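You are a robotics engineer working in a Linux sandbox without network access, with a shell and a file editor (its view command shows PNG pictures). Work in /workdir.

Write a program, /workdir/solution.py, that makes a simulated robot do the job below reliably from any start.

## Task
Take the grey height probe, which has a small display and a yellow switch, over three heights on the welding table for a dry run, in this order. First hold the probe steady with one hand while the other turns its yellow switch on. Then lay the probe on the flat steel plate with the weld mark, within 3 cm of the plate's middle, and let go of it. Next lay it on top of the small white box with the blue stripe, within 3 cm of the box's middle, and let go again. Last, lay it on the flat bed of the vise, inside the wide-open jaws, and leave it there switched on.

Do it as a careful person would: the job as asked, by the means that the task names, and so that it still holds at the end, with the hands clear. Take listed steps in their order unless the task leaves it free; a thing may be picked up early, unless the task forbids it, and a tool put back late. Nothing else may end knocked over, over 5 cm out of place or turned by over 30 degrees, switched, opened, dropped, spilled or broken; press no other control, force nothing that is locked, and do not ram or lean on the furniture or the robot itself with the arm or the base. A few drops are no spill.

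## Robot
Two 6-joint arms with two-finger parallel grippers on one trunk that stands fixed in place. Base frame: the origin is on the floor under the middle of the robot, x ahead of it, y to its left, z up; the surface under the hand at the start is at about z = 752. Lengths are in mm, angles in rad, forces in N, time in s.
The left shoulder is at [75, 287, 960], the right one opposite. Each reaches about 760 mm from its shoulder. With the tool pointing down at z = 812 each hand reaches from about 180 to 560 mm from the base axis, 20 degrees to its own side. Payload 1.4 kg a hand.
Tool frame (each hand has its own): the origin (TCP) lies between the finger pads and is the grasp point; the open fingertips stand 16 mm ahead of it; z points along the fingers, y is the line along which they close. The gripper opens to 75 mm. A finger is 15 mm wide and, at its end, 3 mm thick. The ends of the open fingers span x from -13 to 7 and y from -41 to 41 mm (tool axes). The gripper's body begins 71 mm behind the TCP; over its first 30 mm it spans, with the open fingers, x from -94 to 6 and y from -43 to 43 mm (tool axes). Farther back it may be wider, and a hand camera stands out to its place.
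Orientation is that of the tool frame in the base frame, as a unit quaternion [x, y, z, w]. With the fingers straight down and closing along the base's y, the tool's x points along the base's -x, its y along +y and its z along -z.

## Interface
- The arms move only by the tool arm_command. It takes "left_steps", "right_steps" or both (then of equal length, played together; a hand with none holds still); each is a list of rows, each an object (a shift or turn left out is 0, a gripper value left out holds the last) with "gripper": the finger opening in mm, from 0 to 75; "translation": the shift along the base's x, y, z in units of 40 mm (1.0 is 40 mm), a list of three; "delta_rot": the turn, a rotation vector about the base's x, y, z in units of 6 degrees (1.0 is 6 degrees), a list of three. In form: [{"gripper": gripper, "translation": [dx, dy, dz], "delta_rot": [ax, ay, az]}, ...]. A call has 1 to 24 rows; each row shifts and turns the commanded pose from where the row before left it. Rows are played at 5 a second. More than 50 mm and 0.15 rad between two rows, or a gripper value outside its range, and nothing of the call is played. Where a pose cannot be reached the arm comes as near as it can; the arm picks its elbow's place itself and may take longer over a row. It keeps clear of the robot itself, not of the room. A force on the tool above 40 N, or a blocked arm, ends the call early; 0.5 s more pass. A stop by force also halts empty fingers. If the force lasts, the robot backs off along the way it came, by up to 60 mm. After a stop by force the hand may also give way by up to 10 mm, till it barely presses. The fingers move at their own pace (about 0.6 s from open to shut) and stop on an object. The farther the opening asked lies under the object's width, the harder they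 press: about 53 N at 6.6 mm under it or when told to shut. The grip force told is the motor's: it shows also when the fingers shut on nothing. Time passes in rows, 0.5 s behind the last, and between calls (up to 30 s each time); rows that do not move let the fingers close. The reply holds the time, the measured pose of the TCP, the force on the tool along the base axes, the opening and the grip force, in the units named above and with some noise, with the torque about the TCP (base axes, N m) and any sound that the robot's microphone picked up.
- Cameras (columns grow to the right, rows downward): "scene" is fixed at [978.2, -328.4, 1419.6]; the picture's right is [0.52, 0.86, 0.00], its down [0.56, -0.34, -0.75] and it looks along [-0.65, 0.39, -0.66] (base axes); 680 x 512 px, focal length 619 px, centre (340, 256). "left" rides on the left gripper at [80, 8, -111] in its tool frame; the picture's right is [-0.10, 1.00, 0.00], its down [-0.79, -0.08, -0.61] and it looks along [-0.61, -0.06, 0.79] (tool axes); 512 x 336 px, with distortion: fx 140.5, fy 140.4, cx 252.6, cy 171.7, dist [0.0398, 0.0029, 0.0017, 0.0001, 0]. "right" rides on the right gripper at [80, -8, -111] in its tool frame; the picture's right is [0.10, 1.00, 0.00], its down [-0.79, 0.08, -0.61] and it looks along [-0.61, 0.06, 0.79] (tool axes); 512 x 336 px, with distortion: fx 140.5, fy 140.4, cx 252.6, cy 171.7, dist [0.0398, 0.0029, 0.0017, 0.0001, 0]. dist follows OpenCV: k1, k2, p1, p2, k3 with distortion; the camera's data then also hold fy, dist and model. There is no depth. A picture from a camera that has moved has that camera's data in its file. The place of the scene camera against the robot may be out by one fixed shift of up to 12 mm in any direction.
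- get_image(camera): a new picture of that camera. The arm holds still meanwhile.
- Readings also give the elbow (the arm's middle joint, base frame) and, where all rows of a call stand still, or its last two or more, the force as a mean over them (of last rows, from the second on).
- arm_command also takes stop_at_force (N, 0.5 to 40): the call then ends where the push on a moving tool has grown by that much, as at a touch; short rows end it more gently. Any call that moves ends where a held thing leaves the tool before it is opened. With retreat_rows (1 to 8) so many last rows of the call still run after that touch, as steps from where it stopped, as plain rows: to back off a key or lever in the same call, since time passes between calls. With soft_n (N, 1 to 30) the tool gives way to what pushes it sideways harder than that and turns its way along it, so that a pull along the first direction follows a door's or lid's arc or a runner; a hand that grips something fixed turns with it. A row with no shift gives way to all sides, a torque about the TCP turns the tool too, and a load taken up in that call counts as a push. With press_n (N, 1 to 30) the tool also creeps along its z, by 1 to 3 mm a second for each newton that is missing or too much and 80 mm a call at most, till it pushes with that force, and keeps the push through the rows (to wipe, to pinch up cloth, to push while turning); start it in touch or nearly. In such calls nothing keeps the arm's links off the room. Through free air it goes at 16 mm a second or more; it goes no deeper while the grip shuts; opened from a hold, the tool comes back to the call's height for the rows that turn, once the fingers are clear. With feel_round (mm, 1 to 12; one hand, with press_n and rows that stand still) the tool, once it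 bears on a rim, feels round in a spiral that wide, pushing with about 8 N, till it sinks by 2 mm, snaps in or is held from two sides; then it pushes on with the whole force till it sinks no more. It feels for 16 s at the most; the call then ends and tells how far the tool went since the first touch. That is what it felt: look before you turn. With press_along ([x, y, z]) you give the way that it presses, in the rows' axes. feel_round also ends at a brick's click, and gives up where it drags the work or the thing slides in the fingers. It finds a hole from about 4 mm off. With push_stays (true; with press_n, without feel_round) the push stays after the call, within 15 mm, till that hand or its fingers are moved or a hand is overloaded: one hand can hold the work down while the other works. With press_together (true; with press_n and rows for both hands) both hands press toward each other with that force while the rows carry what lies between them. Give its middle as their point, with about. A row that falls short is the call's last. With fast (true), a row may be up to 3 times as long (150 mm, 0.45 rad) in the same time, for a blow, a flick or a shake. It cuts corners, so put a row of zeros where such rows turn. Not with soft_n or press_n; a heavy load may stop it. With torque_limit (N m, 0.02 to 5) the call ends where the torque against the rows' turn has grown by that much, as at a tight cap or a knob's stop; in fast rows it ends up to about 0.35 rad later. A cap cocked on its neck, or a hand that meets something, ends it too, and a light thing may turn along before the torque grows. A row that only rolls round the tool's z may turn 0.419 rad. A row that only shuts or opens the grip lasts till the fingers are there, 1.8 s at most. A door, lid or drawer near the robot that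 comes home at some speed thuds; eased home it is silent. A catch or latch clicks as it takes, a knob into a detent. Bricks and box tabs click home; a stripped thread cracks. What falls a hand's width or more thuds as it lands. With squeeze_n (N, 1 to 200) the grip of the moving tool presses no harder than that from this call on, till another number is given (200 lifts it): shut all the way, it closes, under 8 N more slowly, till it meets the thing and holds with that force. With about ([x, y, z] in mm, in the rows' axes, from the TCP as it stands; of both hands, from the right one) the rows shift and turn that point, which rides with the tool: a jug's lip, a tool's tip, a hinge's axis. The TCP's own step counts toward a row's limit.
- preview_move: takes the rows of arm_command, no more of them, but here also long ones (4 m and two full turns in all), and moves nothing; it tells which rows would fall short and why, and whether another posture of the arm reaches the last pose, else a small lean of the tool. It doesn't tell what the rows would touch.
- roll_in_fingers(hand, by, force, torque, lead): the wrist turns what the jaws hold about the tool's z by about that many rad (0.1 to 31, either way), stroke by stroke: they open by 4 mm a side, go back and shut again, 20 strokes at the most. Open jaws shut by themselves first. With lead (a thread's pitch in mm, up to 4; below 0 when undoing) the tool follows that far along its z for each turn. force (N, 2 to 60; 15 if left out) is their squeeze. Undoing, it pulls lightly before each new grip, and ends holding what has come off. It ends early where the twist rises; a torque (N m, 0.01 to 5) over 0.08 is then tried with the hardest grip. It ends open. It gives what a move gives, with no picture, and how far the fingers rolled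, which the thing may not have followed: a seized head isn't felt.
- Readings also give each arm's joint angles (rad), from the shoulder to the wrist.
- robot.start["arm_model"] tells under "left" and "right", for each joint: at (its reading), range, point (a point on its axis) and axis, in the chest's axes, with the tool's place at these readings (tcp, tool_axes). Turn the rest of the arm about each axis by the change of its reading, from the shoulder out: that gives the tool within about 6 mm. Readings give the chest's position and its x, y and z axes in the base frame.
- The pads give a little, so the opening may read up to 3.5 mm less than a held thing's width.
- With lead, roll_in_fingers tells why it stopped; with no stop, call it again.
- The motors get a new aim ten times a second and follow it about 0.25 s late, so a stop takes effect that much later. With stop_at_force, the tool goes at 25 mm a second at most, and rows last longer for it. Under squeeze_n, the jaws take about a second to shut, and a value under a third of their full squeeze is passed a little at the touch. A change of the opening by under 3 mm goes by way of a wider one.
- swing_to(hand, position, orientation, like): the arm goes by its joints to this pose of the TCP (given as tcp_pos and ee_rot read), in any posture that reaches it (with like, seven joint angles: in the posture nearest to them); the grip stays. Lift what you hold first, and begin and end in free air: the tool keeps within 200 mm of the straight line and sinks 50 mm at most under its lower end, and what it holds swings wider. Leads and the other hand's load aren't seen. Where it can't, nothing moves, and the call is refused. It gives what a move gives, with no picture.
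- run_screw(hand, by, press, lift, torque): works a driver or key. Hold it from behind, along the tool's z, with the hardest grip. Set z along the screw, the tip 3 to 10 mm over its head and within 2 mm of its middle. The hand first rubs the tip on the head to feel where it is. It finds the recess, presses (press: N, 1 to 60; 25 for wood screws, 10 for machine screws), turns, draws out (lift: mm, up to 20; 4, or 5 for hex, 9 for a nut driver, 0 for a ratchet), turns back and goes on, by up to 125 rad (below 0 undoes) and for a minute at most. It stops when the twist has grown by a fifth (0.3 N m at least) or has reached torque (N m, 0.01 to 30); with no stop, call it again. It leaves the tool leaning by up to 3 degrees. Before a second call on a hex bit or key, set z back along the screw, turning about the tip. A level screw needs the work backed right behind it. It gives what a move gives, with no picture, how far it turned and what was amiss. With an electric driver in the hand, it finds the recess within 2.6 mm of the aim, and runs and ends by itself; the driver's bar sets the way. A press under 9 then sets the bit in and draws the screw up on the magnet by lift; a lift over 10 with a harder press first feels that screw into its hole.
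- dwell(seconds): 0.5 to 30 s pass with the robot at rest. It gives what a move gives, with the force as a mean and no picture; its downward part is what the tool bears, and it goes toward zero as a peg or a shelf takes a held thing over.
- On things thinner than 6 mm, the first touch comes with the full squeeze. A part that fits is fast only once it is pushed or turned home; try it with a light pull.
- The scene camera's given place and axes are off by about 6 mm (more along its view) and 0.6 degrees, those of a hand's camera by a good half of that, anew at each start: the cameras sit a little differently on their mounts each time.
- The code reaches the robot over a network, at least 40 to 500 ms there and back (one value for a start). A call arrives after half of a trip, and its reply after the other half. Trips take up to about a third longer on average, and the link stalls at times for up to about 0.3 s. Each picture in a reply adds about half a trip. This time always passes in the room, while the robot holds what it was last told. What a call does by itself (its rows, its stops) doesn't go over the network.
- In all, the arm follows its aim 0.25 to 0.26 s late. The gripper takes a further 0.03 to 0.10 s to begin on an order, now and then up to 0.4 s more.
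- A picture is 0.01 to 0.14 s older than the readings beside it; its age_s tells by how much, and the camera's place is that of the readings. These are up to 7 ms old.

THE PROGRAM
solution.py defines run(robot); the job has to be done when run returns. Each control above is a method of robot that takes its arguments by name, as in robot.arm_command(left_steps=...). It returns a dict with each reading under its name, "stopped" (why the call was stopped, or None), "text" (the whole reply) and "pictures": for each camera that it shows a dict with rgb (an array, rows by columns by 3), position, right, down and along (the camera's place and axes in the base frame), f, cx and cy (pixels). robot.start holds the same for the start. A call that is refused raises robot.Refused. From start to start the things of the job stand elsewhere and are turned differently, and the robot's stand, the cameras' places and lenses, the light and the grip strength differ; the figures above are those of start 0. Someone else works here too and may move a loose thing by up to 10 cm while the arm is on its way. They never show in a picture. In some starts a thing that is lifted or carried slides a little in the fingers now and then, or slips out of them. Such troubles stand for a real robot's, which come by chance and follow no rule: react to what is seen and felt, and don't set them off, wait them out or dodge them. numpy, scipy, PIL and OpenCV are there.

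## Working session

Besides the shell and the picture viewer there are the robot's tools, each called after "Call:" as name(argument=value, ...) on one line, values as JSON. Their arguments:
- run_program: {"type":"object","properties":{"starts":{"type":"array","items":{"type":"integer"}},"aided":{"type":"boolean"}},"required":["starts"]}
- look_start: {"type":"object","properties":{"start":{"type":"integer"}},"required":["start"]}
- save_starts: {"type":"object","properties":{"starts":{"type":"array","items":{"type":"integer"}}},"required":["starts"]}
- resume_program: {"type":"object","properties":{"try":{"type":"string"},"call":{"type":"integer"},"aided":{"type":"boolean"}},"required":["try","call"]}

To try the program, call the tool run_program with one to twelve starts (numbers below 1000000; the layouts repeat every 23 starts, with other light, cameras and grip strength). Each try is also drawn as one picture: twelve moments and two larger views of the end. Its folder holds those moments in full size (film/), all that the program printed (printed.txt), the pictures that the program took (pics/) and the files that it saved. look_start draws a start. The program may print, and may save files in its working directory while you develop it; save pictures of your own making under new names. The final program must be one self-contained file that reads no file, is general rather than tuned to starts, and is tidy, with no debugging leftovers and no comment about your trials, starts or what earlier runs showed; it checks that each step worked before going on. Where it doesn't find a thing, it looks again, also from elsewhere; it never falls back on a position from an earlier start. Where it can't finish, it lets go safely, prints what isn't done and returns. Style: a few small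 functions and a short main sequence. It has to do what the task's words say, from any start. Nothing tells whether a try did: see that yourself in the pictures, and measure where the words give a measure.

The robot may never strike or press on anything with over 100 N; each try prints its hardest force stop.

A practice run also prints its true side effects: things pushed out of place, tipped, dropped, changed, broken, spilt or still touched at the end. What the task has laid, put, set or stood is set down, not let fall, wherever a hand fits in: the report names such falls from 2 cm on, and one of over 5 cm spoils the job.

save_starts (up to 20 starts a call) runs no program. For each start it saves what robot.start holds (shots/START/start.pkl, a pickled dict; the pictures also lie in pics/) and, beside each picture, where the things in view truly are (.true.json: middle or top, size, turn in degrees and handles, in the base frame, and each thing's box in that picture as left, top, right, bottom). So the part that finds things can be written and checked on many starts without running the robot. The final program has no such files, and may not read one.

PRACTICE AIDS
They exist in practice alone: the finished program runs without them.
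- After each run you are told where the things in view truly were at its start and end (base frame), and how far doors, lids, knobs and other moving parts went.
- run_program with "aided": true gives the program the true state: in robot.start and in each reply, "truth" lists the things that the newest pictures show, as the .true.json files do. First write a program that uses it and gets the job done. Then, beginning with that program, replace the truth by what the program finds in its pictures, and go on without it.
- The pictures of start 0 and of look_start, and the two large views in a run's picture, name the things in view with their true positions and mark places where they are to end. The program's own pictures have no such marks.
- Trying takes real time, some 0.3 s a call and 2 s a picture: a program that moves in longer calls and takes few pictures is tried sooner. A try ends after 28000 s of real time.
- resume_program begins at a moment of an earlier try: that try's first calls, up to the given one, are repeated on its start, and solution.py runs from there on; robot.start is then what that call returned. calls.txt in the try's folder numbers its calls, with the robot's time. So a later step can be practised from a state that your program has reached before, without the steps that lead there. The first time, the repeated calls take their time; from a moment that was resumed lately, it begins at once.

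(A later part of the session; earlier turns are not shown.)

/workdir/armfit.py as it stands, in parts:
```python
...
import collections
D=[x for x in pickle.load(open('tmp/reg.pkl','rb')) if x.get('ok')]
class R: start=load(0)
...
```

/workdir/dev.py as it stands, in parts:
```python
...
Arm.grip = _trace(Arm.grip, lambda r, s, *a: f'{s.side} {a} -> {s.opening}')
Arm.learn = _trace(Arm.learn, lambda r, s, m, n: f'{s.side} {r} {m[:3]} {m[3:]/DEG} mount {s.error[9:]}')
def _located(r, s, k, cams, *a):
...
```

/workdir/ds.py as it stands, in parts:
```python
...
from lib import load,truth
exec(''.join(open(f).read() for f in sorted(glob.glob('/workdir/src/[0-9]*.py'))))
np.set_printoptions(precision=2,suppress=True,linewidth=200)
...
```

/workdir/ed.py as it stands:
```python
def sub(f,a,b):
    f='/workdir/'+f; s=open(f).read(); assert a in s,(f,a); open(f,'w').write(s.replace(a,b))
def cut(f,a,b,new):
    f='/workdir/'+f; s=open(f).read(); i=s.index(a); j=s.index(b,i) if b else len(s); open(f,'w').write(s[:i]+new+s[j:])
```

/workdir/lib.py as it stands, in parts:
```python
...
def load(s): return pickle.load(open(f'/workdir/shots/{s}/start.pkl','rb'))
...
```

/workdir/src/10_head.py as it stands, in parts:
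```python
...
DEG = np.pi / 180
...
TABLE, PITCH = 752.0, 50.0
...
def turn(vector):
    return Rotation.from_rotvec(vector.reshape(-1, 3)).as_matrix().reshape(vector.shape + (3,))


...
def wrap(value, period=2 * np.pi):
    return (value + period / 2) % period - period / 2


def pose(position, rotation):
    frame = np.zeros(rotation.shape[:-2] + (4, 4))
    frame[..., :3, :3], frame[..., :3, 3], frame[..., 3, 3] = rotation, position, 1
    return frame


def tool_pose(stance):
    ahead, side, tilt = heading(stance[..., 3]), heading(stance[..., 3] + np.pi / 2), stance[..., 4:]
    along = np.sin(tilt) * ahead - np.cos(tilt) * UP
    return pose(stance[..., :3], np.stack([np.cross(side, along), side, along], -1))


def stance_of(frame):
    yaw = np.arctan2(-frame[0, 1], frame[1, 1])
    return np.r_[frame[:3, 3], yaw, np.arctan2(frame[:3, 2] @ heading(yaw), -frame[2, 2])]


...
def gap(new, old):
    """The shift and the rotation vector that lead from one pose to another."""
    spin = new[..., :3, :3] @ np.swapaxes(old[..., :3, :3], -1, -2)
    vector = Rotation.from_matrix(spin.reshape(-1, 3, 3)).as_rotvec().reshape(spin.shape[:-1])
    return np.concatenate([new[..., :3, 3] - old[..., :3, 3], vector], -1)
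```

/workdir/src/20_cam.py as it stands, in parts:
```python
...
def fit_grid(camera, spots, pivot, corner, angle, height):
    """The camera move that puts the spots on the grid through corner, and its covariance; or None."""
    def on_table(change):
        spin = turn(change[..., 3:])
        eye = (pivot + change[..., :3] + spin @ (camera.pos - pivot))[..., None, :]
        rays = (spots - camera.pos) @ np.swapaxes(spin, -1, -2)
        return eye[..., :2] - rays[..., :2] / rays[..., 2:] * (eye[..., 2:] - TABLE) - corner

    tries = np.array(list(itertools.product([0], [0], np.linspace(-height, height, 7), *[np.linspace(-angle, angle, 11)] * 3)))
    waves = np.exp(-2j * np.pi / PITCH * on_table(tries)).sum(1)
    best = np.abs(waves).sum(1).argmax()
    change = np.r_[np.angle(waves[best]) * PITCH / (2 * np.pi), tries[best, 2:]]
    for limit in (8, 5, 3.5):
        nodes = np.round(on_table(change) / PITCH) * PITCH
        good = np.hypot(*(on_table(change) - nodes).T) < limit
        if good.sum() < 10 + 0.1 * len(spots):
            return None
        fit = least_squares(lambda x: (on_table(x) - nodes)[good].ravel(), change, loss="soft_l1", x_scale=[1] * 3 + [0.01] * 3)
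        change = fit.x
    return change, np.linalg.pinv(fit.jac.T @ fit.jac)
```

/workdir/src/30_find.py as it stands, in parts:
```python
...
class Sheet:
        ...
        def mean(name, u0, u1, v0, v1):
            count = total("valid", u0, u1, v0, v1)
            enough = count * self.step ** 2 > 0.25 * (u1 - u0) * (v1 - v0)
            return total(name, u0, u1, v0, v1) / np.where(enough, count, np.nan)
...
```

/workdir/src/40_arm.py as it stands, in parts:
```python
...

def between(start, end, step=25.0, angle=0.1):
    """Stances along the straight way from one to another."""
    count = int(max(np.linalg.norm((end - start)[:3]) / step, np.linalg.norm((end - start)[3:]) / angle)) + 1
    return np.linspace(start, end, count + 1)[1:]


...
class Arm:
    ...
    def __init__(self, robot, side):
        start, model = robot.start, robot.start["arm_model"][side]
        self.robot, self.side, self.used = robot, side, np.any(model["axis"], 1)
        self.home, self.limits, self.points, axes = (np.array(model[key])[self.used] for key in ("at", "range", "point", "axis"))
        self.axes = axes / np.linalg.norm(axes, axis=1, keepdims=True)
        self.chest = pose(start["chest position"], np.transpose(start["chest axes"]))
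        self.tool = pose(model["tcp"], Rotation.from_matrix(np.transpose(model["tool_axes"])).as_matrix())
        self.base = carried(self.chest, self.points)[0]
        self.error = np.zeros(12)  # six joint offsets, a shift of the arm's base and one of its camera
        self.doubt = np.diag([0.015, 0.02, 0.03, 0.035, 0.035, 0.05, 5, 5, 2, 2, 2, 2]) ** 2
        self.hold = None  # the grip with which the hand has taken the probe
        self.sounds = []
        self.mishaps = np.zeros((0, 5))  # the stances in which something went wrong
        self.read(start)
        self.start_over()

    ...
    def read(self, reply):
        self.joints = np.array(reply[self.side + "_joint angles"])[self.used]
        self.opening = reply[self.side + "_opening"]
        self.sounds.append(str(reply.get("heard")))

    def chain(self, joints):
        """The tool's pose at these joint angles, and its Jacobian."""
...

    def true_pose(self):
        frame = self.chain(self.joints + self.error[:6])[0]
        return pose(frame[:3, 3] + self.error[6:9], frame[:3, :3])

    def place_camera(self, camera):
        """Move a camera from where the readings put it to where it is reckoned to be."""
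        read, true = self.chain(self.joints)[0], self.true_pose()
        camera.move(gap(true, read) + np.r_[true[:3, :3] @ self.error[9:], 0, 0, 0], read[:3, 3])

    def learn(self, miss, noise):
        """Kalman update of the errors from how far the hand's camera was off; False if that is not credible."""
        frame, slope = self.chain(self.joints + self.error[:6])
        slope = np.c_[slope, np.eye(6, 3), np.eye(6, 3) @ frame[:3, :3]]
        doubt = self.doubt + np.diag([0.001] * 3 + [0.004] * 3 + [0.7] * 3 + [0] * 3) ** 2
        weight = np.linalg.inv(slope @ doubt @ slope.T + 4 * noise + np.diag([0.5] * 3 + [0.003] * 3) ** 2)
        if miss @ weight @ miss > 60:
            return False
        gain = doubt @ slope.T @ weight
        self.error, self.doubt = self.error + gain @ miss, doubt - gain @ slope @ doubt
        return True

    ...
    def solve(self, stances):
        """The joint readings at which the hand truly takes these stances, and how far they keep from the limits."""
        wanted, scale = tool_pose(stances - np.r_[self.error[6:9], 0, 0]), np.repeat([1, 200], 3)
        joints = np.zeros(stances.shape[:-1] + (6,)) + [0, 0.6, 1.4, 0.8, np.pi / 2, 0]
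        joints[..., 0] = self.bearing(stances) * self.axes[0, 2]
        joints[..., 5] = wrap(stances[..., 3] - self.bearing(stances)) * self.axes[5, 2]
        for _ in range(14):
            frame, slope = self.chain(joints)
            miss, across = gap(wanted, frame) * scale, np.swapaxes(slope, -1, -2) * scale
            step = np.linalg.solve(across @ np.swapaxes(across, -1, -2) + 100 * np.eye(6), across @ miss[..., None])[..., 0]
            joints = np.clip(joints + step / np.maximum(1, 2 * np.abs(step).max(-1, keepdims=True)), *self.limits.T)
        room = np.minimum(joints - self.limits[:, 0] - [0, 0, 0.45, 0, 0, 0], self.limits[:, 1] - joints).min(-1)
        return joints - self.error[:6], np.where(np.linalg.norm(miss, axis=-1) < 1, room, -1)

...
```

```bash
cd /workdir; export OMP_NUM_THREADS=1; cat > tmp/e1.py <<'EOF'
from ed import *
sub('src/20_cam.py',"    return change, np.linalg.pinv","    return np.r_[wrap(change[:2], PITCH), change[2:]], np.linalg.pinv")
sub('src/40_arm.py','''        self.error = np.zeros(12)  # six joint offsets, a shift of the arm's base and one of its camera
        self.doubt = np.diag([0.015, 0.02, 0.03, 0.035, 0.035, 0.05, 5, 5, 2, 2, 2, 2]) ** 2
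''','''        self.error, self.doubt = np.zeros(13), np.diag(ERROR_SIZES ** 2)
''')
sub('src/40_arm.py','''

def between(''','''# The errors of an arm's readings: six joint offsets, a shift of its base, one of its camera, and the base's pitch.
ERROR_SIZES = np.array([0.008, 0.02, 0.008, 0.05, 0.025, 0.04, 12, 6, 4, 4, 3, 4, 0.02])


def between(''')
sub('src/40_arm.py','''    def true_pose(self):
        frame = self.chain(self.joints + self.error[:6])[0]
        return pose(frame[:3, 3] + self.error[6:9], frame[:3, :3])
''','''    def base_error(self):
        pitch = turn(np.array([0, self.error[12], 0]))
        return pose(self.base + self.error[6:9] - pitch @ self.base, pitch)

    def true_pose(self):
        return self.base_error() @ self.chain(self.joints + self.error[:6])[0]
''')
sub('src/40_arm.py','self.error[9:], 0, 0, 0]','self.error[9:12], 0, 0, 0]')
sub('src/40_arm.py','''        slope = np.c_[slope, np.eye(6, 3), np.eye(6, 3) @ frame[:3, :3]]
        doubt = self.doubt + np.diag([0.001] * 3 + [0.004] * 3 + [0.7] * 3 + [0] * 3) ** 2
        weight = np.linalg.inv(slope @ doubt @ slope.T + 4 * noise + np.diag([0.5] * 3 + [0.003] * 3) ** 2)
''','''        pitch = np.r_[np.cross([0, 1, 0], frame[:3, 3] - self.base), 0, 1, 0]
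        slope = np.c_[slope, np.eye(6, 3), np.eye(6, 3) @ frame[:3, :3], pitch]
        doubt = self.doubt + np.diag([0.001] * 6 + [0.4] * 3 + [0] * 4) ** 2
        weight = np.linalg.inv(slope @ doubt @ slope.T + 4 * noise + np.diag([0.7] * 3 + [0.003] * 3) ** 2)
''')
sub('src/40_arm.py',"tool_pose(stances - np.r_[self.error[6:9], 0, 0]), np","np.linalg.inv(self.base_error()) @ tool_pose(stances), np")
sub('dev.py',"s.error[9:]","s.error[9:12]")
EOF
python3 - < tmp/e1.py; cat > tmp/q.py <<'EOF'
exec(open('ds.py').read())
import collections,inspect
src=''.join(open(f).read() for f in sorted(glob.glob('/workdir/src/[0-9]*.py')))
D=[x for x in pickle.load(open('tmp/reg.pkl','rb')) if x.get('ok')]
by=collections.defaultdict(list)
for x in D: by[x['d'],x['h']].append(x)
class R: start=load(0)
np.set_printoptions(precision=1)
for a,b in (('',''),('[0.001] * 6 + [0.4] * 3','[0.0] * 6 + [0.0] * 3'),('[0.001] * 6 + [0.4] * 3','[0.001] * 3 + [0.004] * 3 + [0.7] * 3'),('[0.001] * 6 + [0.4] * 3','[0.0005] * 3 + [0.002] * 3 + [0.2] * 3'),('[0.7] * 3 + [0.003]','[0.7] * 3 + [0.005]'),('[0.7] * 3 + [0.003]','[0.4] * 3 + [0.002]')):
    g={}; exec(src.replace(a,b).replace('        if miss @ weight @ miss > 60','        self.m2 = miss @ weight @ miss\n        if self.m2 > 600'),g); inn=[]; m2=[]; mount=[]
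    for k,v in by.items():
        arm=g['Arm'](R,k[1]); I=[]
        for x in v:
            arm.joints=x['q']; c=g['Camera'].__new__(g['Camera']); c.pos,c.axes=x['raw']; arm.place_camera(c); tip=arm.true_pose()
            m=gap(pose(*x['cam'])@np.linalg.inv(pose(c.pos,c.axes))@tip,tip); arm.learn(m,x['c']); I.append((np.linalg.norm(m[:3]),np.abs(m[3:]).max()/DEG)); m2.append(arm.m2)
        inn.append(I); mount.append(arm.error[9:12])
    P=lambda sl,k:np.percentile([j[k] for i in inn for j in i[sl]],[50,90,100])
    print(b,'2nd',P(slice(1,2),0),P(slice(1,2),1),'3-4',P(slice(2,4),0),P(slice(2,4),1),'later',P(slice(4,99),0),'m2',np.percentile(m2,[50,90,100]),np.mean(mount,0))
EOF
python3 - < tmp/q.py
```

```text
 2nd [ 4.1  9.1 11.5] [0.4 1.  1.1] 3-4 [ 2.4  6.6 17.3] [0.4 0.7 1.3] later [ 1.5  3.2 11.9] m2 [ 2.9  7.4 48.7] [-0.3  0.4 -0.3]
[0.0] * 6 + [0.0] * 3 2nd [ 4.1  9.1 11.5] [0.4 1.  1.1] 3-4 [ 2.5  6.5 17.4] [0.4 0.7 1.3] later [ 1.5  3.2 12.4] m2 [ 3.7  9.3 57.5] [-0.3  0.5 -0.7]
[0.001] * 3 + [0.004] * 3 + [0.7] * 3 2nd [ 4.1  9.1 11.5] [0.4 1.  1.1] 3-4 [ 2.4  6.8 17.3] [0.4 0.7 1.3] later [ 1.5  3.4 11.5] m2 [ 2.1  5.4 33.5] [-0.3  0.4  0.1]
[0.0005] * 3 + [0.002] * 3 + [0.2] * 3 2nd [ 4.1  9.1 11.5] [0.4 1.  1.1] 3-4 [ 2.4  6.6 17.4] [0.4 0.7 1.3] later [ 1.5  3.2 12.1] m2 [ 2.8  7.5 47.1] [-0.3  0.4 -0.2]
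[0.7] * 3 + [0.005] 2nd [ 4.1  9.2 11.5] [0.4 1.  1.2] 3-4 [ 2.4  6.8 17.3] [0.4 0.7 1.3] later [ 1.5  3.2 11.8] m2 [ 2.2  5.4 39.3] [-0.3  0.4 -0.3]
[0.4] * 3 + [0.002] 2nd [ 4.1  9.1 11.5] [0.4 1.  1.1] 3-4 [ 2.4  6.5 17.3] [0.4 0.7 1.2] later [ 1.5  3.3 11.8] m2 [ 3.8  9.7 62. ] [-0.3  0.4 -0.5]
```

```bash
cd /workdir; export OMP_NUM_THREADS=1; cat > tmp/q.py <<'EOF'
exec(open('ds.py').read())
import collections
src=''.join(open(f).read() for f in sorted(glob.glob('/workdir/src/[0-9]*.py')))
D=[x for x in pickle.load(open('tmp/reg.pkl','rb')) if x.get('ok')]
by=collections.defaultdict(list)
for x in D: by[x['d'],x['h']].append(x)
class R: start=load(0)
np.set_printoptions(precision=1)
g={}; exec(src.replace('        if miss @ weight @ miss > 60','        self.m2 = miss @ weight @ miss\n        if self.m2 > 600'),g)
for k,v in by.items():
    arm=g['Arm'](R,k[1])
    for n,x in enumerate(v):
        arm.joints=x['q']; c=g['Camera'].__new__(g['Camera']); c.pos,c.axes=x['raw']; arm.place_camera(c); tip=arm.true_pose()
        m=gap(pose(*x['cam'])@np.linalg.inv(pose(c.pos,c.axes))@tip,tip); arm.learn(m,x['c'])
        if arm.m2>14 or n>1 and np.linalg.norm(m[:3])>7.5: print(k[0],k[1][0],x['i'],n,f'm2 {arm.m2:.0f}',m[:3],m[3:]/DEG,'sd',np.sqrt(np.diag(x['c']))[:3],(stance_of(tip)/[1,1,1,DEG,DEG]).round(),f"J3 {x['q'][2]:.2f} op{x['op']:.0f}")
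EOF
python3 - < tmp/q.py
```

```text
012_start14 l 232 11 m2 18 [-8.3 -3.1  6.2] [-0.4  0.6 -0.8] sd [1.3 1.  0.7] [568. -17. 874.   0.  50.] J3 1.15 op56
012_start2 l 26 2 m2 6 [-7.8  3.6  0.3] [ 0.3 -0.4  0.3] sd [0.3 0.3 0.3] [ 378.  182.  807. -104.   12.] J3 1.92 op40
013_start1 r 106 2 m2 6 [ 2.3 -6.9 -3.3] [-0.7  0.2 -0. ] sd [0.3 0.3 0.2] [487. 100. 840.  74.  41.] J3 1.16 op56
013_start2 l 26 2 m2 6 [-8.3  4.1  0.2] [ 0.2 -0.2  0.4] sd [0.3 0.3 0.3] [ 398.  181.  801. -104.   12.] J3 1.83 op40
013_start8 l 112 8 m2 46 [-3.  -1.6 -3.1] [ 0.5 -1.8  0.1] sd [0.4 0.4 0.5] [ 280.   19.  806. -120.    1.] J3 1.83 op40
013_start8 l 443 32 m2 22 [-1.3  0.1 -1.5] [ 0.4 -1.2 -0. ] sd [0.4 0.4 0.5] [ 279.   21.  806. -120.   -0.] J3 1.83 op40
015_start26 l 87 4 m2 17 [-4.7  1.1 -2.2] [ 0.2  0.9 -0.1] sd [0.5 0.6 0.6] [480.  41. 839.  73.   0.] J3 0.78 op56
015_start26 l 172 9 m2 19 [ 0.1 -1.3 -2.3] [-0.6 -1.2  0.1] sd [0.5 0.5 0.6] [ 421.  264.  837. -106.    0.] J3 1.75 op56
015_start26 r 127 2 m2 13 [  4.  -14.9  -7.9] [-0.8  0.3  0.6] sd [0.6 0.9 0.6] [411. 216. 838.  74.  41.] J3 0.74 op56
015_start26 r 281 8 m2 49 [-4.6 -6.   9.1] [-1.2  0.7  1.3] sd [1.1 1.3 0.7] [565.  -9. 867.   2.  48.] J3 1.31 op39
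015_start27 l 3 0 m2 15 [ 3.5 -2.2 -4.5] [ 4.8 -1.6 -5.5] sd [0.4 0.5 0.4] [407. 162. 945. -11.  22.] J3 1.74 op75
015_start29 l 29 2 m2 8 [8.3 5.8 1.8] [-0.1 -0.2 -0.3] sd [0.3 0.3 0.2] [414. 173. 801. -75.  11.] J3 1.86 op40
015_start33 r 246 10 m2 26 [0.1 0.1 3.4] [-1.3 -0.4 -0.1] sd [0.8 1.  0.4] [613. -12. 888.  -1.  62.] J3 1.28 op56
015_start34 l 45 4 m2 12 [ 7.6  4.7 -2.6] [ 0.7 -0.5  0.5] sd [0.4 0.6 0.5] [363. -14. 795. -89.  31.] J3 1.77 op40
015_start39 l 23 2 m2 5 [-4.9 -6.  -0.3] [-0.3  0.2 -0.2] sd [0.3 0.3 0.2] [ 496.  157.  809. -105.    0.] J3 1.26 op40
015_start39 r 142 2 m2 19 [ 2.7 -6.5 -7.2] [ 0.8 -0.4 -0.2] sd [0.5 0.7 0.5] [272. -62. 847. -46.   1.] J3 2.08 op56
015_start40 l 25 2 m2 20 [-1.1 -2.6 -2.8] [ 1.3 -0.1 -0.1] sd [0.4 0.7 0.3] [395. -32. 795. -74.  47.] J3 2.05 op40
015_start40 l 64 4 m2 21 [-0.1 -2.4 -0.1] [-1.1  0.3 -0.4] sd [0.4 0.4 0.3] [377.  16. 845.  16.  42.] J3 1.86 op25
```

```bash
cd /workdir && ls && wc -l src/* && cat src/10_head.py src/20_cam.py
```

```text
armfit.py
arr.py
build.py
cand.py
dev.py
ds.py
ed.py
ev.py
exp_common.py
grid.py
handgeo.py
lib.py
marg.py
mont.py
pics
pv.py
reg.py
regdata.py
rel.py
runs
shots
sim.sh
solution.py
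src
start0
summ.py
t_find.py
t_plan.py
t_sim.py
tmp
tr.py
   74 src/10_head.py
   81 src/20_cam.py
  143 src/30_find.py
  146 src/40_arm.py
  151 src/50_cell.py
  130 src/60_plan.py
  210 src/70_steps.py
  935 total
"""Switch the height probe on, then lay it on the plate, on the box and in the vise.

Lengths are in mm and angles in rad. Every picture is registered on the table's
hole grid, which also tells where each hand truly is. A hand's stance is
(x, y, z, yaw, tilt): its fingers close along a level line and lean toward yaw.
"""
import itertools
from collections import namedtuple

import cv2
import numpy as np
from scipy.optimize import least_squares
from scipy.spatial.transform import Rotation

DEG = np.pi / 180
UP = np.array([0.0, 0.0, 1.0])
TABLE, PITCH = 752.0, 50.0
PLATE_TOP, BOX_TOP, BED_TOP, GUARD_TOP, JAW_TOP = TABLE + np.array([12, 50, 50, 70, 90])
PROBE_HEIGHT, PROBE_WIDTH = 30.0, 40.0
KNOB_AT, BLADE_HEIGHT, KNOB_TRAVEL = -55.5, 18.0, 60 * DEG
PLACES = ["plate", "box", "vise"]
WORK_AREA = np.array([480.0, -30.0, 0.0])
ROBOT_BODY = [(925 * UP, 0.0, 130, 420), (870 * UP, 0.0, 175, 420)]  # blocks: middle of the top, yaw, half length and width

Thing = namedtuple("Thing", "pos yaw score")


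class Trouble(Exception):
    """A step could not be done."""


# ---------------------------------------------------------------- geometry

def turn(vector):
    return Rotation.from_rotvec(vector.reshape(-1, 3)).as_matrix().reshape(vector.shape + (3,))


def heading(yaw):
    return np.stack([np.cos(yaw), np.sin(yaw), np.zeros_like(yaw)], -1)


def wrap(value, period=2 * np.pi):
    return (value + period / 2) % period - period / 2


def pose(position, rotation):
    frame = np.zeros(rotation.shape[:-2] + (4, 4))
    frame[..., :3, :3], frame[..., :3, 3], frame[..., 3, 3] = rotation, position, 1
    return frame


def tool_pose(stance):
    ahead, side, tilt = heading(stance[..., 3]), heading(stance[..., 3] + np.pi / 2), stance[..., 4:]
    along = np.sin(tilt) * ahead - np.cos(tilt) * UP
    return pose(stance[..., :3], np.stack([np.cross(side, along), side, along], -1))


def stance_of(frame):
    yaw = np.arctan2(-frame[0, 1], frame[1, 1])
    return np.r_[frame[:3, 3], yaw, np.arctan2(frame[:3, 2] @ heading(yaw), -frame[2, 2])]


def carried(frame, points):
    """Points given in a frame, in the base frame."""
    return points @ np.swapaxes(frame[..., :3, :3], -1, -2) + frame[..., None, :3, 3]


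def gap(new, old):
    """The shift and the rotation vector that lead from one pose to another."""
    spin = new[..., :3, :3] @ np.swapaxes(old[..., :3, :3], -1, -2)
    vector = Rotation.from_matrix(spin.reshape(-1, 3, 3)).as_rotvec().reshape(spin.shape[:-1])
    return np.concatenate([new[..., :3, 3] - old[..., :3, 3], vector], -1)


# ---------------------------------------------------------------- cameras

HIDDEN, SEEN, HOLE = range(3)


class Camera:
    """One picture with the pose and lens it was taken with."""

    def __init__(self, picture):
        self.rgb = np.ascontiguousarray(picture["rgb"])
        self.marks = np.full(self.rgb.shape[:2], SEEN, np.uint8)
        self.pos = np.array(picture["position"], float)
        self.axes = Rotation.from_matrix(np.array([picture[k] for k in ("right", "down", "along")]).T).as_matrix()
        self.focal = np.array([picture["f"], picture.get("fy", picture["f"])])
        self.centre = np.array([picture["cx"], picture["cy"]]) - 0.5
        self.dist = np.array(picture.get("dist", np.zeros(5)), float)

    def move(self, change, pivot):
        """Shift the camera by change[:3] and turn it about the pivot by change[3:]."""
        spin = turn(change[3:])
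        self.pos, self.axes = pivot + change[:3] + spin @ (self.pos - pivot), spin @ self.axes

    def project(self, points):
        local = (points - self.pos) @ self.axes
        x, y = np.moveaxis(np.clip(local[..., :2] / np.maximum(local[..., 2:], 1e-6), -4, 4), -1, 0)
        k1, k2, p1, p2, _ = self.dist
        r2 = x * x + y * y
        gain = 1 + k1 * r2 + k2 * r2 * r2 + 2 * p1 * y + 2 * p2 * x
        return np.stack([x * gain + p2 * r2, y * gain + p1 * r2], -1) * self.focal + self.centre

    def mark(self, corners, label):
        """Label the part of the picture that this convex body covers."""
        if np.all((corners - self.pos) @ self.axes[:, 2] > 0):
            cv2.fillConvexPoly(self.marks, cv2.convexHull(self.project(corners).round().astype(np.int32)), label)

    def from_above(self, centre, half, step):
        """The picture laid onto the level plane through centre (rows along x), and its marks."""
        line = np.arange(-half, half + 1) * step
        points = np.stack(np.broadcast_arrays(line[:, None], line[None], 0.0), -1) + centre
        where = self.project(points).astype(np.float32)
        return (cv2.remap(self.rgb, where, None, cv2.INTER_LINEAR, borderMode=cv2.BORDER_REPLICATE),
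                cv2.remap(self.marks, where, None, cv2.INTER_NEAREST))


def spot_holes(camera, centre, radius, step=1.25):
    """Table points that look like holes: small spots of contrast in an even ring."""
    half = int(radius / step)
    rgb, valid = camera.from_above(np.r_[centre[:2], TABLE], half, step)
    grey = cv2.cvtColor(rgb, cv2.COLOR_RGB2GRAY)
    light = np.log(grey + np.float32(25))
    contrast = np.abs(light - np.log(cv2.medianBlur(grey, 13) + np.float32(25)))
    spot = cv2.GaussianBlur(contrast, (0, 0), 2.6 / step)
    ring = (np.abs(np.hypot(*np.mgrid[-12:13, -12:13]) * step - 12) < 3).astype(np.float32)
    busy, mean, square = (cv2.filter2D(image, -1, ring / ring.sum()) for image in (contrast, light, light * light))
    even = (spot > np.maximum(0.025, 4 * busy)) & (spot * spot > 1.3 * (square - mean * mean))
    found = even & (spot == cv2.dilate(spot, np.ones((17, 17)))) & (cv2.erode(valid, np.ones((7, 7))) > 0)
    return np.c_[(np.argwhere(found) - half) * step + centre[:2], np.full(found.sum(), TABLE)]


def fit_grid(camera, spots, pivot, corner, angle, height):
    """The camera move that puts the spots on the grid through corner, and its covariance; or None."""
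    def on_table(change):
        spin = turn(change[..., 3:])
        eye = (pivot + change[..., :3] + spin @ (camera.pos - pivot))[..., None, :]
        rays = (spots - camera.pos) @ np.swapaxes(spin, -1, -2)
        return eye[..., :2] - rays[..., :2] / rays[..., 2:] * (eye[..., 2:] - TABLE) - corner

    tries = np.array(list(itertools.product([0], [0], np.linspace(-height, height, 7), *[np.linspace(-angle, angle, 11)] * 3)))
    waves = np.exp(-2j * np.pi / PITCH * on_table(tries)).sum(1)
    best = np.abs(waves).sum(1).argmax()
    change = np.r_[np.angle(waves[best]) * PITCH / (2 * np.pi), tries[best, 2:]]
    for limit in (8, 5, 3.5):
        nodes = np.round(on_table(change) / PITCH) * PITCH
        good = np.hypot(*(on_table(change) - nodes).T) < limit
        if good.sum() < 10 + 0.1 * len(spots):
            return None
        fit = least_squares(lambda x: (on_table(x) - nodes)[good].ravel(), change, loss="soft_l1", x_scale=[1] * 3 + [0.01] * 3)
        change = fit.x
    return np.r_[wrap(change[:2], PITCH), change[2:]], np.linalg.pinv(fit.jac.T @ fit.jac)
```

```bash
cd /workdir && cat src/30_find.py src/40_arm.py
```

```text
# ---------------------------------------------------------------- finding things

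class Sheet:
    """A picture seen from above in a thing's own axes (u ahead, v to its left), for all shifts at once."""

    def __init__(self, camera, centre, reach, size, step):
        self.camera, self.centre, self.step = camera, centre, step
        self.shifts = int(reach / step)
        self.half = self.shifts + int(size / step) + 2
        self.planes = {}

    def cues(self, height, yaw):
        """Maps of brightness, colours and edges on the level plane this far above the centre."""
        if height not in self.planes:
            rgb, marks = self.camera.from_above(self.centre + height * UP, self.half, self.step)
            red, green, blue = cv2.split(np.log(cv2.GaussianBlur(rgb.astype(np.float32), (0, 0), 1 / self.step) + 12))
            self.planes[height] = cv2.merge([(red + green + blue) / 3, red - green, green - blue, marks.astype(np.float32)])
        spin = cv2.getRotationMatrix2D((self.half, self.half), -yaw / DEG, 1)
        light, red, yellow, marks = cv2.split(cv2.warpAffine(self.planes[height], spin, (2 * self.half + 1,) * 2))
        du, dv = (1 - 0.02 / (0.02 + np.abs(slope)) for slope in np.gradient(light, self.step))
        return dict(light=light, red=red, yellow=yellow, across=du - dv / 2, along=dv - du / 2, rough=du + dv,
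                    valid=marks > SEEN - 0.01, hole=np.maximum(marks - SEEN, 0))

    def means(self, height, yaw):
        """A function that gives the mean of a cue over a rectangle (nan where that is mostly hidden)."""
        cues = self.cues(height, yaw)
        sums = {"valid": cv2.integral(cues["valid"].astype(np.uint8))}

        def total(name, u0, u1, v0, v1):
            if name not in sums:
                sums[name] = cv2.integral(cues[name] * cues["valid"])
            first = self.half - self.shifts + np.round(np.array([u0, u1, v0, v1]) / self.step).astype(int) + [0, 1, 0, 1]
            a, b, c, d = (slice(k, k + 2 * self.shifts + 1) for k in first)
            return sums[name][b, d] - sums[name][a, d] - sums[name][b, c] + sums[name][a, c]

        def mean(name, u0, u1, v0, v1):
            count = total("valid", u0, u1, v0, v1)
            enough = count * self.step ** 2 > 0.25 * (u1 - u0) * (v1 - v0)
            return total(name, u0, u1, v0, v1) / np.where(enough, count, np.nan)
        return mean


def evidence(value, full):
    """A cue as a vote from -1 to 1; what is hidden does not vote."""
    return np.nan_to_num(np.tanh(value / full))


def agreement(votes, other_votes):
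    """High only where both kinds of cue are there."""
    return np.sqrt(np.maximum(np.mean(votes, 0), 0) * np.maximum(np.mean(other_votes, 0), 0))


def rate_probe(sheet, yaw):
    """A pale display on a dark top, and a yellow knob behind it."""
    top, knob = sheet.means(0, yaw), sheet.means(6, yaw)
    rims = [top("light", -17, 46, 7, 10) - top("light", -17, 46, 12, 15),
            top("light", -17, 46, -10, -7) - top("light", -17, 46, -15, -12),
            top("light", -17.5, -14.5, -9, 9) - top("light", -22.5, -19.5, -9, 9),
            top("light", 43.5, 46.5, -9, 9) - top("light", 48.5, 51.5, -9, 9)]
    yellow = knob("yellow", KNOB_AT - 8, KNOB_AT + 8, -8, 8) - top("yellow", -34, -24, -14, 14)
    return agreement([evidence(rim, 0.7) for rim in rims], [evidence(yellow, 0.5)])


def rate_plate(sheet, yaw):
    """A smooth rectangle without holes and with a weld line down its middle."""
    top = sheet.means(0, yaw)
    lines = [top("along", -66, 66, v - 2, v + 2) for v in (-50, 50)] + [top("along", -52, 52, -2, 2)]
    lines += [top("across", u - 2, u + 2, -46, 46) for u in (-70, 70)]
    rough = np.fmax(top("rough", -62, 62, 22, 42), top("rough", -62, 62, -42, -22))
    return sum(evidence(line, 0.25) for line in lines) / 5 - evidence(rough, 2) - evidence(top("hole", -64, 64, -44, 44), 0.06)


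def rate_box(sheet, yaw):
    """A white label with a blue stripe along one side and a red line of text."""
    top = sheet.means(0, yaw)

    def blue(*area):
        return -top("yellow", *area) - top("red", *area)
    stripe = [blue(0, 44, 18, 29) - blue(0, 44, 3, 14), blue(-44, 0, 18, 29) - blue(-44, 0, 3, 14),
              blue(36, 44, 18, 29) - blue(46, 54, 18, 29), blue(0, 44, 24, 29) - blue(0, 44, 31, 36),
              top("light", -42, 42, -29, -24) - top("light", 0, 44, 18, 29)]
    text = top("red", -26, 26, -22, -11) - np.fmax(top("red", -26, 26, -3, 10), top("red", -26, 26, -29, -25))
    return agreement([evidence(cue, 0.4) for cue in stripe], [evidence(text, 0.08)])


def rate_vise(sheet, yaw):
    """The edges of two jaws on a dark body without holes, and a screw behind; u runs toward the fixed jaw."""
    bed, screw, top = (sheet.means(height, yaw) for height in (0, 19, JAW_TOP - BED_TOP))
    lines = [top("across", u - 2, u + 2, -40, 40) for u in (74, 48.5, -51.5, -74, -138.5, -160.5)]
    lines += [plane("along", *span, v - 2, v + 2) for v in (-43.5, 43.5)
              for plane, span in ((top, (51, 72)), (bed, (-45, 45)), (top, (-72, -53)), (top, (-159, -140)))]
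    dark = np.fmax(bed("light", -160, 70, 60, 110), bed("light", -160, 70, -110, -60)) - top("light", -160, 70, -35, 35)
    thread = [screw("rough", *span, -8, 8) - np.fmax(screw("rough", *span, 14, 30), screw("rough", *span, -30, -14))
              for span in ((-215, -180), (-136, -120))]
    rough = np.fmax(bed("rough", -35, 35, -35, 35), top("rough", -125, -82, -25, 25))
    score = np.mean([evidence(cue, 0.3) for cue in lines + 2 * [dark, *thread]], 0) - evidence(rough, 5)
    square = 0.9 + 0.1 * np.cos(4 * yaw)  # a vise is likelier to be bolted square to the table
    return square * (score - evidence(bed("hole", -156, 70, -38, 38), 0.06))


def rate_guard(sheet, yaw):
    """A bright straight edge on top of a pale upright panel."""
    top, panel = sheet.means(0, yaw), sheet.means(-30, yaw)

    def ridge(u0, u1):
        return top("light", u0, u1, -2, 2) - np.fmax(top("light", u0, u1, 4, 8), top("light", u0, u1, -8, -4))
    edge = [ridge(-62, -22), ridge(-20, 20), ridge(22, 62)]
    pale = [panel("light", *inside, -2, 2) - panel("light", *outside, -2, 2)
            for inside, outside in (((-60, -30), (-90, -72)), ((30, 60), (72, 90)))]
    return agreement([evidence(cue, 0.2) for cue in edge], [evidence(cue, 0.4) for cue in pale])


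# How each thing is rated, how far it extends from its middle, the height of its top, and the least score that counts.
Kind = namedtuple("Kind", "rate size top least")
KINDS = {"probe": Kind(rate_probe, 70, TABLE + PROBE_HEIGHT, 0.65), "plate": Kind(rate_plate, 90, PLATE_TOP, 0.78),
         "box": Kind(rate_box, 66, BOX_TOP, 0.7), "vise": Kind(rate_vise, 218, BED_TOP, 0.55),
         "guard": Kind(rate_guard, 92, GUARD_TOP, 0.6)}


def best_match(cameras, kind, centre, reach, yaws, step):
    sheets = [Sheet(camera, centre, reach, KINDS[kind].size, step) for camera in cameras]
    best = Thing(centre, 0.0, -1.0)
    for yaw in yaws:
        score = np.linalg.norm([np.maximum(KINDS[kind].rate(sheet, yaw), 0) for sheet in sheets], axis=0)
        if score.max() > best.score:
            u, v = (np.array(np.unravel_index(score.argmax(), score.shape)) - sheets[0].shifts) * step
            best = Thing(centre + u * heading(yaw) + v * heading(yaw + np.pi / 2), wrap(yaw), score.max())
    return best


def match(cameras, kind, centre, reach):
    """The best place for a thing's top, within reach of centre and at its height."""
    rough = best_match(cameras, kind, centre, reach, np.arange(0, 360, 6) * DEG, 2.0)
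    return best_match(cameras, kind, rough.pos, 5, rough.yaw + np.arange(-4, 4.1, 0.5) * DEG, 0.5)


def shows_reading(camera, probe):
    """Whether a dark line of print runs down the middle of the probe's display."""
    top = Sheet(camera, probe.pos, 0, KINDS["probe"].size, 0.5).means(0, probe.yaw)
    ink = [np.minimum(top("light", *half, 5, 8), top("light", *half, -8, -5)) - top("light", *half, -3, 3) for half in ((-8, 14), (14, 36))]
    return np.min(ink) > 0.05


# ---------------------------------------------------------------- arms

JOINT_STEP = np.array([0.08, 0.05, 0.045, 0.08, 0.1, 0.12])  # the most that a joint turns in one row
# The errors of an arm's readings: six joint offsets, a shift of its base, one of its camera, and the base's pitch.
ERROR_SIZES = np.array([0.008, 0.02, 0.008, 0.05, 0.025, 0.04, 12, 6, 4, 4, 3, 4, 0.02])


def between(start, end, step=25.0, angle=0.1):
    """Stances along the straight way from one to another."""
    count = int(max(np.linalg.norm((end - start)[:3]) / step, np.linalg.norm((end - start)[3:]) / angle)) + 1
    return np.linspace(start, end, count + 1)[1:]


def raised(stance, height):
    return stance + np.multiply.outer(height, [0, 0, 1, 0, 0])


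class Arm:
    """One arm: its kinematics, the errors of its readings, and its moves."""

    def __init__(self, robot, side):
        start, model = robot.start, robot.start["arm_model"][side]
        self.robot, self.side, self.used = robot, side, np.any(model["axis"], 1)
        self.home, self.limits, self.points, axes = (np.array(model[key])[self.used] for key in ("at", "range", "point", "axis"))
        self.axes = axes / np.linalg.norm(axes, axis=1, keepdims=True)
        self.chest = pose(start["chest position"], np.transpose(start["chest axes"]))
        self.tool = pose(model["tcp"], Rotation.from_matrix(np.transpose(model["tool_axes"])).as_matrix())
        self.base = carried(self.chest, self.points)[0]
        self.error, self.doubt = np.zeros(13), np.diag(ERROR_SIZES ** 2)
        self.hold = None  # the grip with which the hand has taken the probe
        self.sounds = []
        self.mishaps = np.zeros((0, 5))  # the stances in which something went wrong
        self.read(start)
        self.start_over()

    def start_over(self):
        """Take the pose that the hand stands in as the one it is told."""
        self.aim, self.stance = self.chain(self.joints)[0], self.unwound(stance_of(self.true_pose()))
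        self.lag = np.zeros(6)  # how far the joints' aims lead their readings

    def read(self, reply):
        self.joints = np.array(reply[self.side + "_joint angles"])[self.used]
        self.opening = reply[self.side + "_opening"]
        self.sounds.append(str(reply.get("heard")))

    def chain(self, joints):
        """The tool's pose at these joint angles, and its Jacobian."""
        frame, points, axes = self.chest, [], []
        for k, (point, axis) in enumerate(zip(self.points, self.axes)):
            spin = turn((joints[..., k, None] - self.home[k]) * axis)
            frame = frame @ pose(point - spin @ point, spin)
            points.append(frame[..., :3, :3] @ point + frame[..., :3, 3])
            axes.append(frame[..., :3, :3] @ axis)
        frame, points, axes = frame @ self.tool, np.stack(points, -1), np.stack(axes, -1)
        return frame, np.concatenate([np.cross(axes, frame[..., :3, 3:] - points, axis=-2), axes], -2)

    def base_error(self):
        pitch = turn(np.array([0, self.error[12], 0]))
        return pose(self.base + self.error[6:9] - pitch @ self.base, pitch)

    def true_pose(self):
        return self.base_error() @ self.chain(self.joints + self.error[:6])[0]

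    def place_camera(self, camera):
        """Move a camera from where the readings put it to where it is reckoned to be."""
        read, true = self.chain(self.joints)[0], self.true_pose()
        camera.move(gap(true, read) + np.r_[true[:3, :3] @ self.error[9:12], 0, 0, 0], read[:3, 3])

    def learn(self, miss, noise):
        """Kalman update of the errors from how far the hand's camera was off; False if that is not credible."""
        frame, slope = self.chain(self.joints + self.error[:6])
        pitch = np.r_[np.cross([0, 1, 0], frame[:3, 3] - self.base), 0, 1, 0]
        slope = np.c_[slope, np.eye(6, 3), np.eye(6, 3) @ frame[:3, :3], pitch]
        doubt = self.doubt + np.diag([0.001] * 6 + [0.4] * 3 + [0] * 4) ** 2
        weight = np.linalg.inv(slope @ doubt @ slope.T + 4 * noise + np.diag([0.7] * 3 + [0.003] * 3) ** 2)
        if miss @ weight @ miss > 60:
            return False
        gain = doubt @ slope.T @ weight
        self.error, self.doubt = self.error + gain @ miss, doubt - gain @ slope @ doubt
        return True

    def bearing(self, stances):
        return np.arctan2(stances[..., 1] - self.base[1], stances[..., 0] - self.base[0])

    def unwound(self, stances):
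        """The same stances, with the yaw that the wrist can turn to."""
        return stances - np.round((stances[..., 3] - self.bearing(stances)) / (2 * np.pi))[..., None] * [0, 0, 0, 2 * np.pi, 0]

    def solve(self, stances):
        """The joint readings at which the hand truly takes these stances, and how far they keep from the limits."""
        wanted, scale = np.linalg.inv(self.base_error()) @ tool_pose(stances), np.repeat([1, 200], 3)
        joints = np.zeros(stances.shape[:-1] + (6,)) + [0, 0.6, 1.4, 0.8, np.pi / 2, 0]
        joints[..., 0] = self.bearing(stances) * self.axes[0, 2]
        joints[..., 5] = wrap(stances[..., 3] - self.bearing(stances)) * self.axes[5, 2]
        for _ in range(14):
            frame, slope = self.chain(joints)
            miss, across = gap(wanted, frame) * scale, np.swapaxes(slope, -1, -2) * scale
            step = np.linalg.solve(across @ np.swapaxes(across, -1, -2) + 100 * np.eye(6), across @ miss[..., None])[..., 0]
            joints = np.clip(joints + step / np.maximum(1, 2 * np.abs(step).max(-1, keepdims=True)), *self.limits.T)
        room = np.minimum(joints - self.limits[:, 0] - [0, 0, 0.45, 0, 0, 0], self.limits[:, 1] - joints).min(-1)
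        return joints - self.error[:6], np.where(np.linalg.norm(miss, axis=-1) < 1, room, -1)

    def play(self, rows, **options):
        """Send rows; False if the robot stopped short of their end."""
        for first in range(0, len(rows), 24):
            reply = self.robot.arm_command(**{self.side + "_steps": rows[first:first + 24]}, **options)
            self.read(reply)
            if reply["stopped"] or "out of reach" in reply["text"]:
                self.start_over()
                return False
        return True

    def follow(self, stances):
        """Go through stances, slowly enough for the elbow to keep up with its motor."""
        goals = self.solve(stances)[0] + self.lag
        rows = []
        for start, goal in zip([self.joints + self.lag, *goals], goals):
            count = int(np.max(np.abs(goal - start) / JOINT_STEP)) + 1
            for aim in self.chain(np.linspace(start, goal, count + 1)[1:])[0]:
                step, self.aim = gap(aim, self.aim), aim
                parts = int(max(np.linalg.norm(step[:3]) / 45, np.linalg.norm(step[3:]) / 0.14)) + 1
                rows += [{"translation": list(step[:3] / 40 / parts), "delta_rot": list(step[3:] / (6 * DEG) / parts)}] * parts
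        self.stance = self.unwound(stances[-1])
        return self.play(rows)

    def miss(self):
        return gap(tool_pose(self.stance), self.true_pose())

    def glide(self, stance, step=15.0, within=2.0):
        """Go straight to a stance in short moves that make up for the joints' friction; False if held back."""
        stance = self.unwound(stance)
        for goal in [*between(self.stance, stance, step), stance, stance, stance]:
            self.lag = np.clip(self.lag + self.solve(self.stance)[0] - self.joints, -0.04, 0.04)
            if not self.follow(goal[None]):
                return False
            if np.allclose(goal, stance) and np.linalg.norm(self.miss() * np.repeat([1, 100], 3)) < within:
                break
        return np.linalg.norm(self.miss()[:3]) < 6

    def grip(self, opening):
        return self.play([{"gripper": opening}] * 3)

    def holds(self):
        return self.hold is not None and self.opening > 25
```

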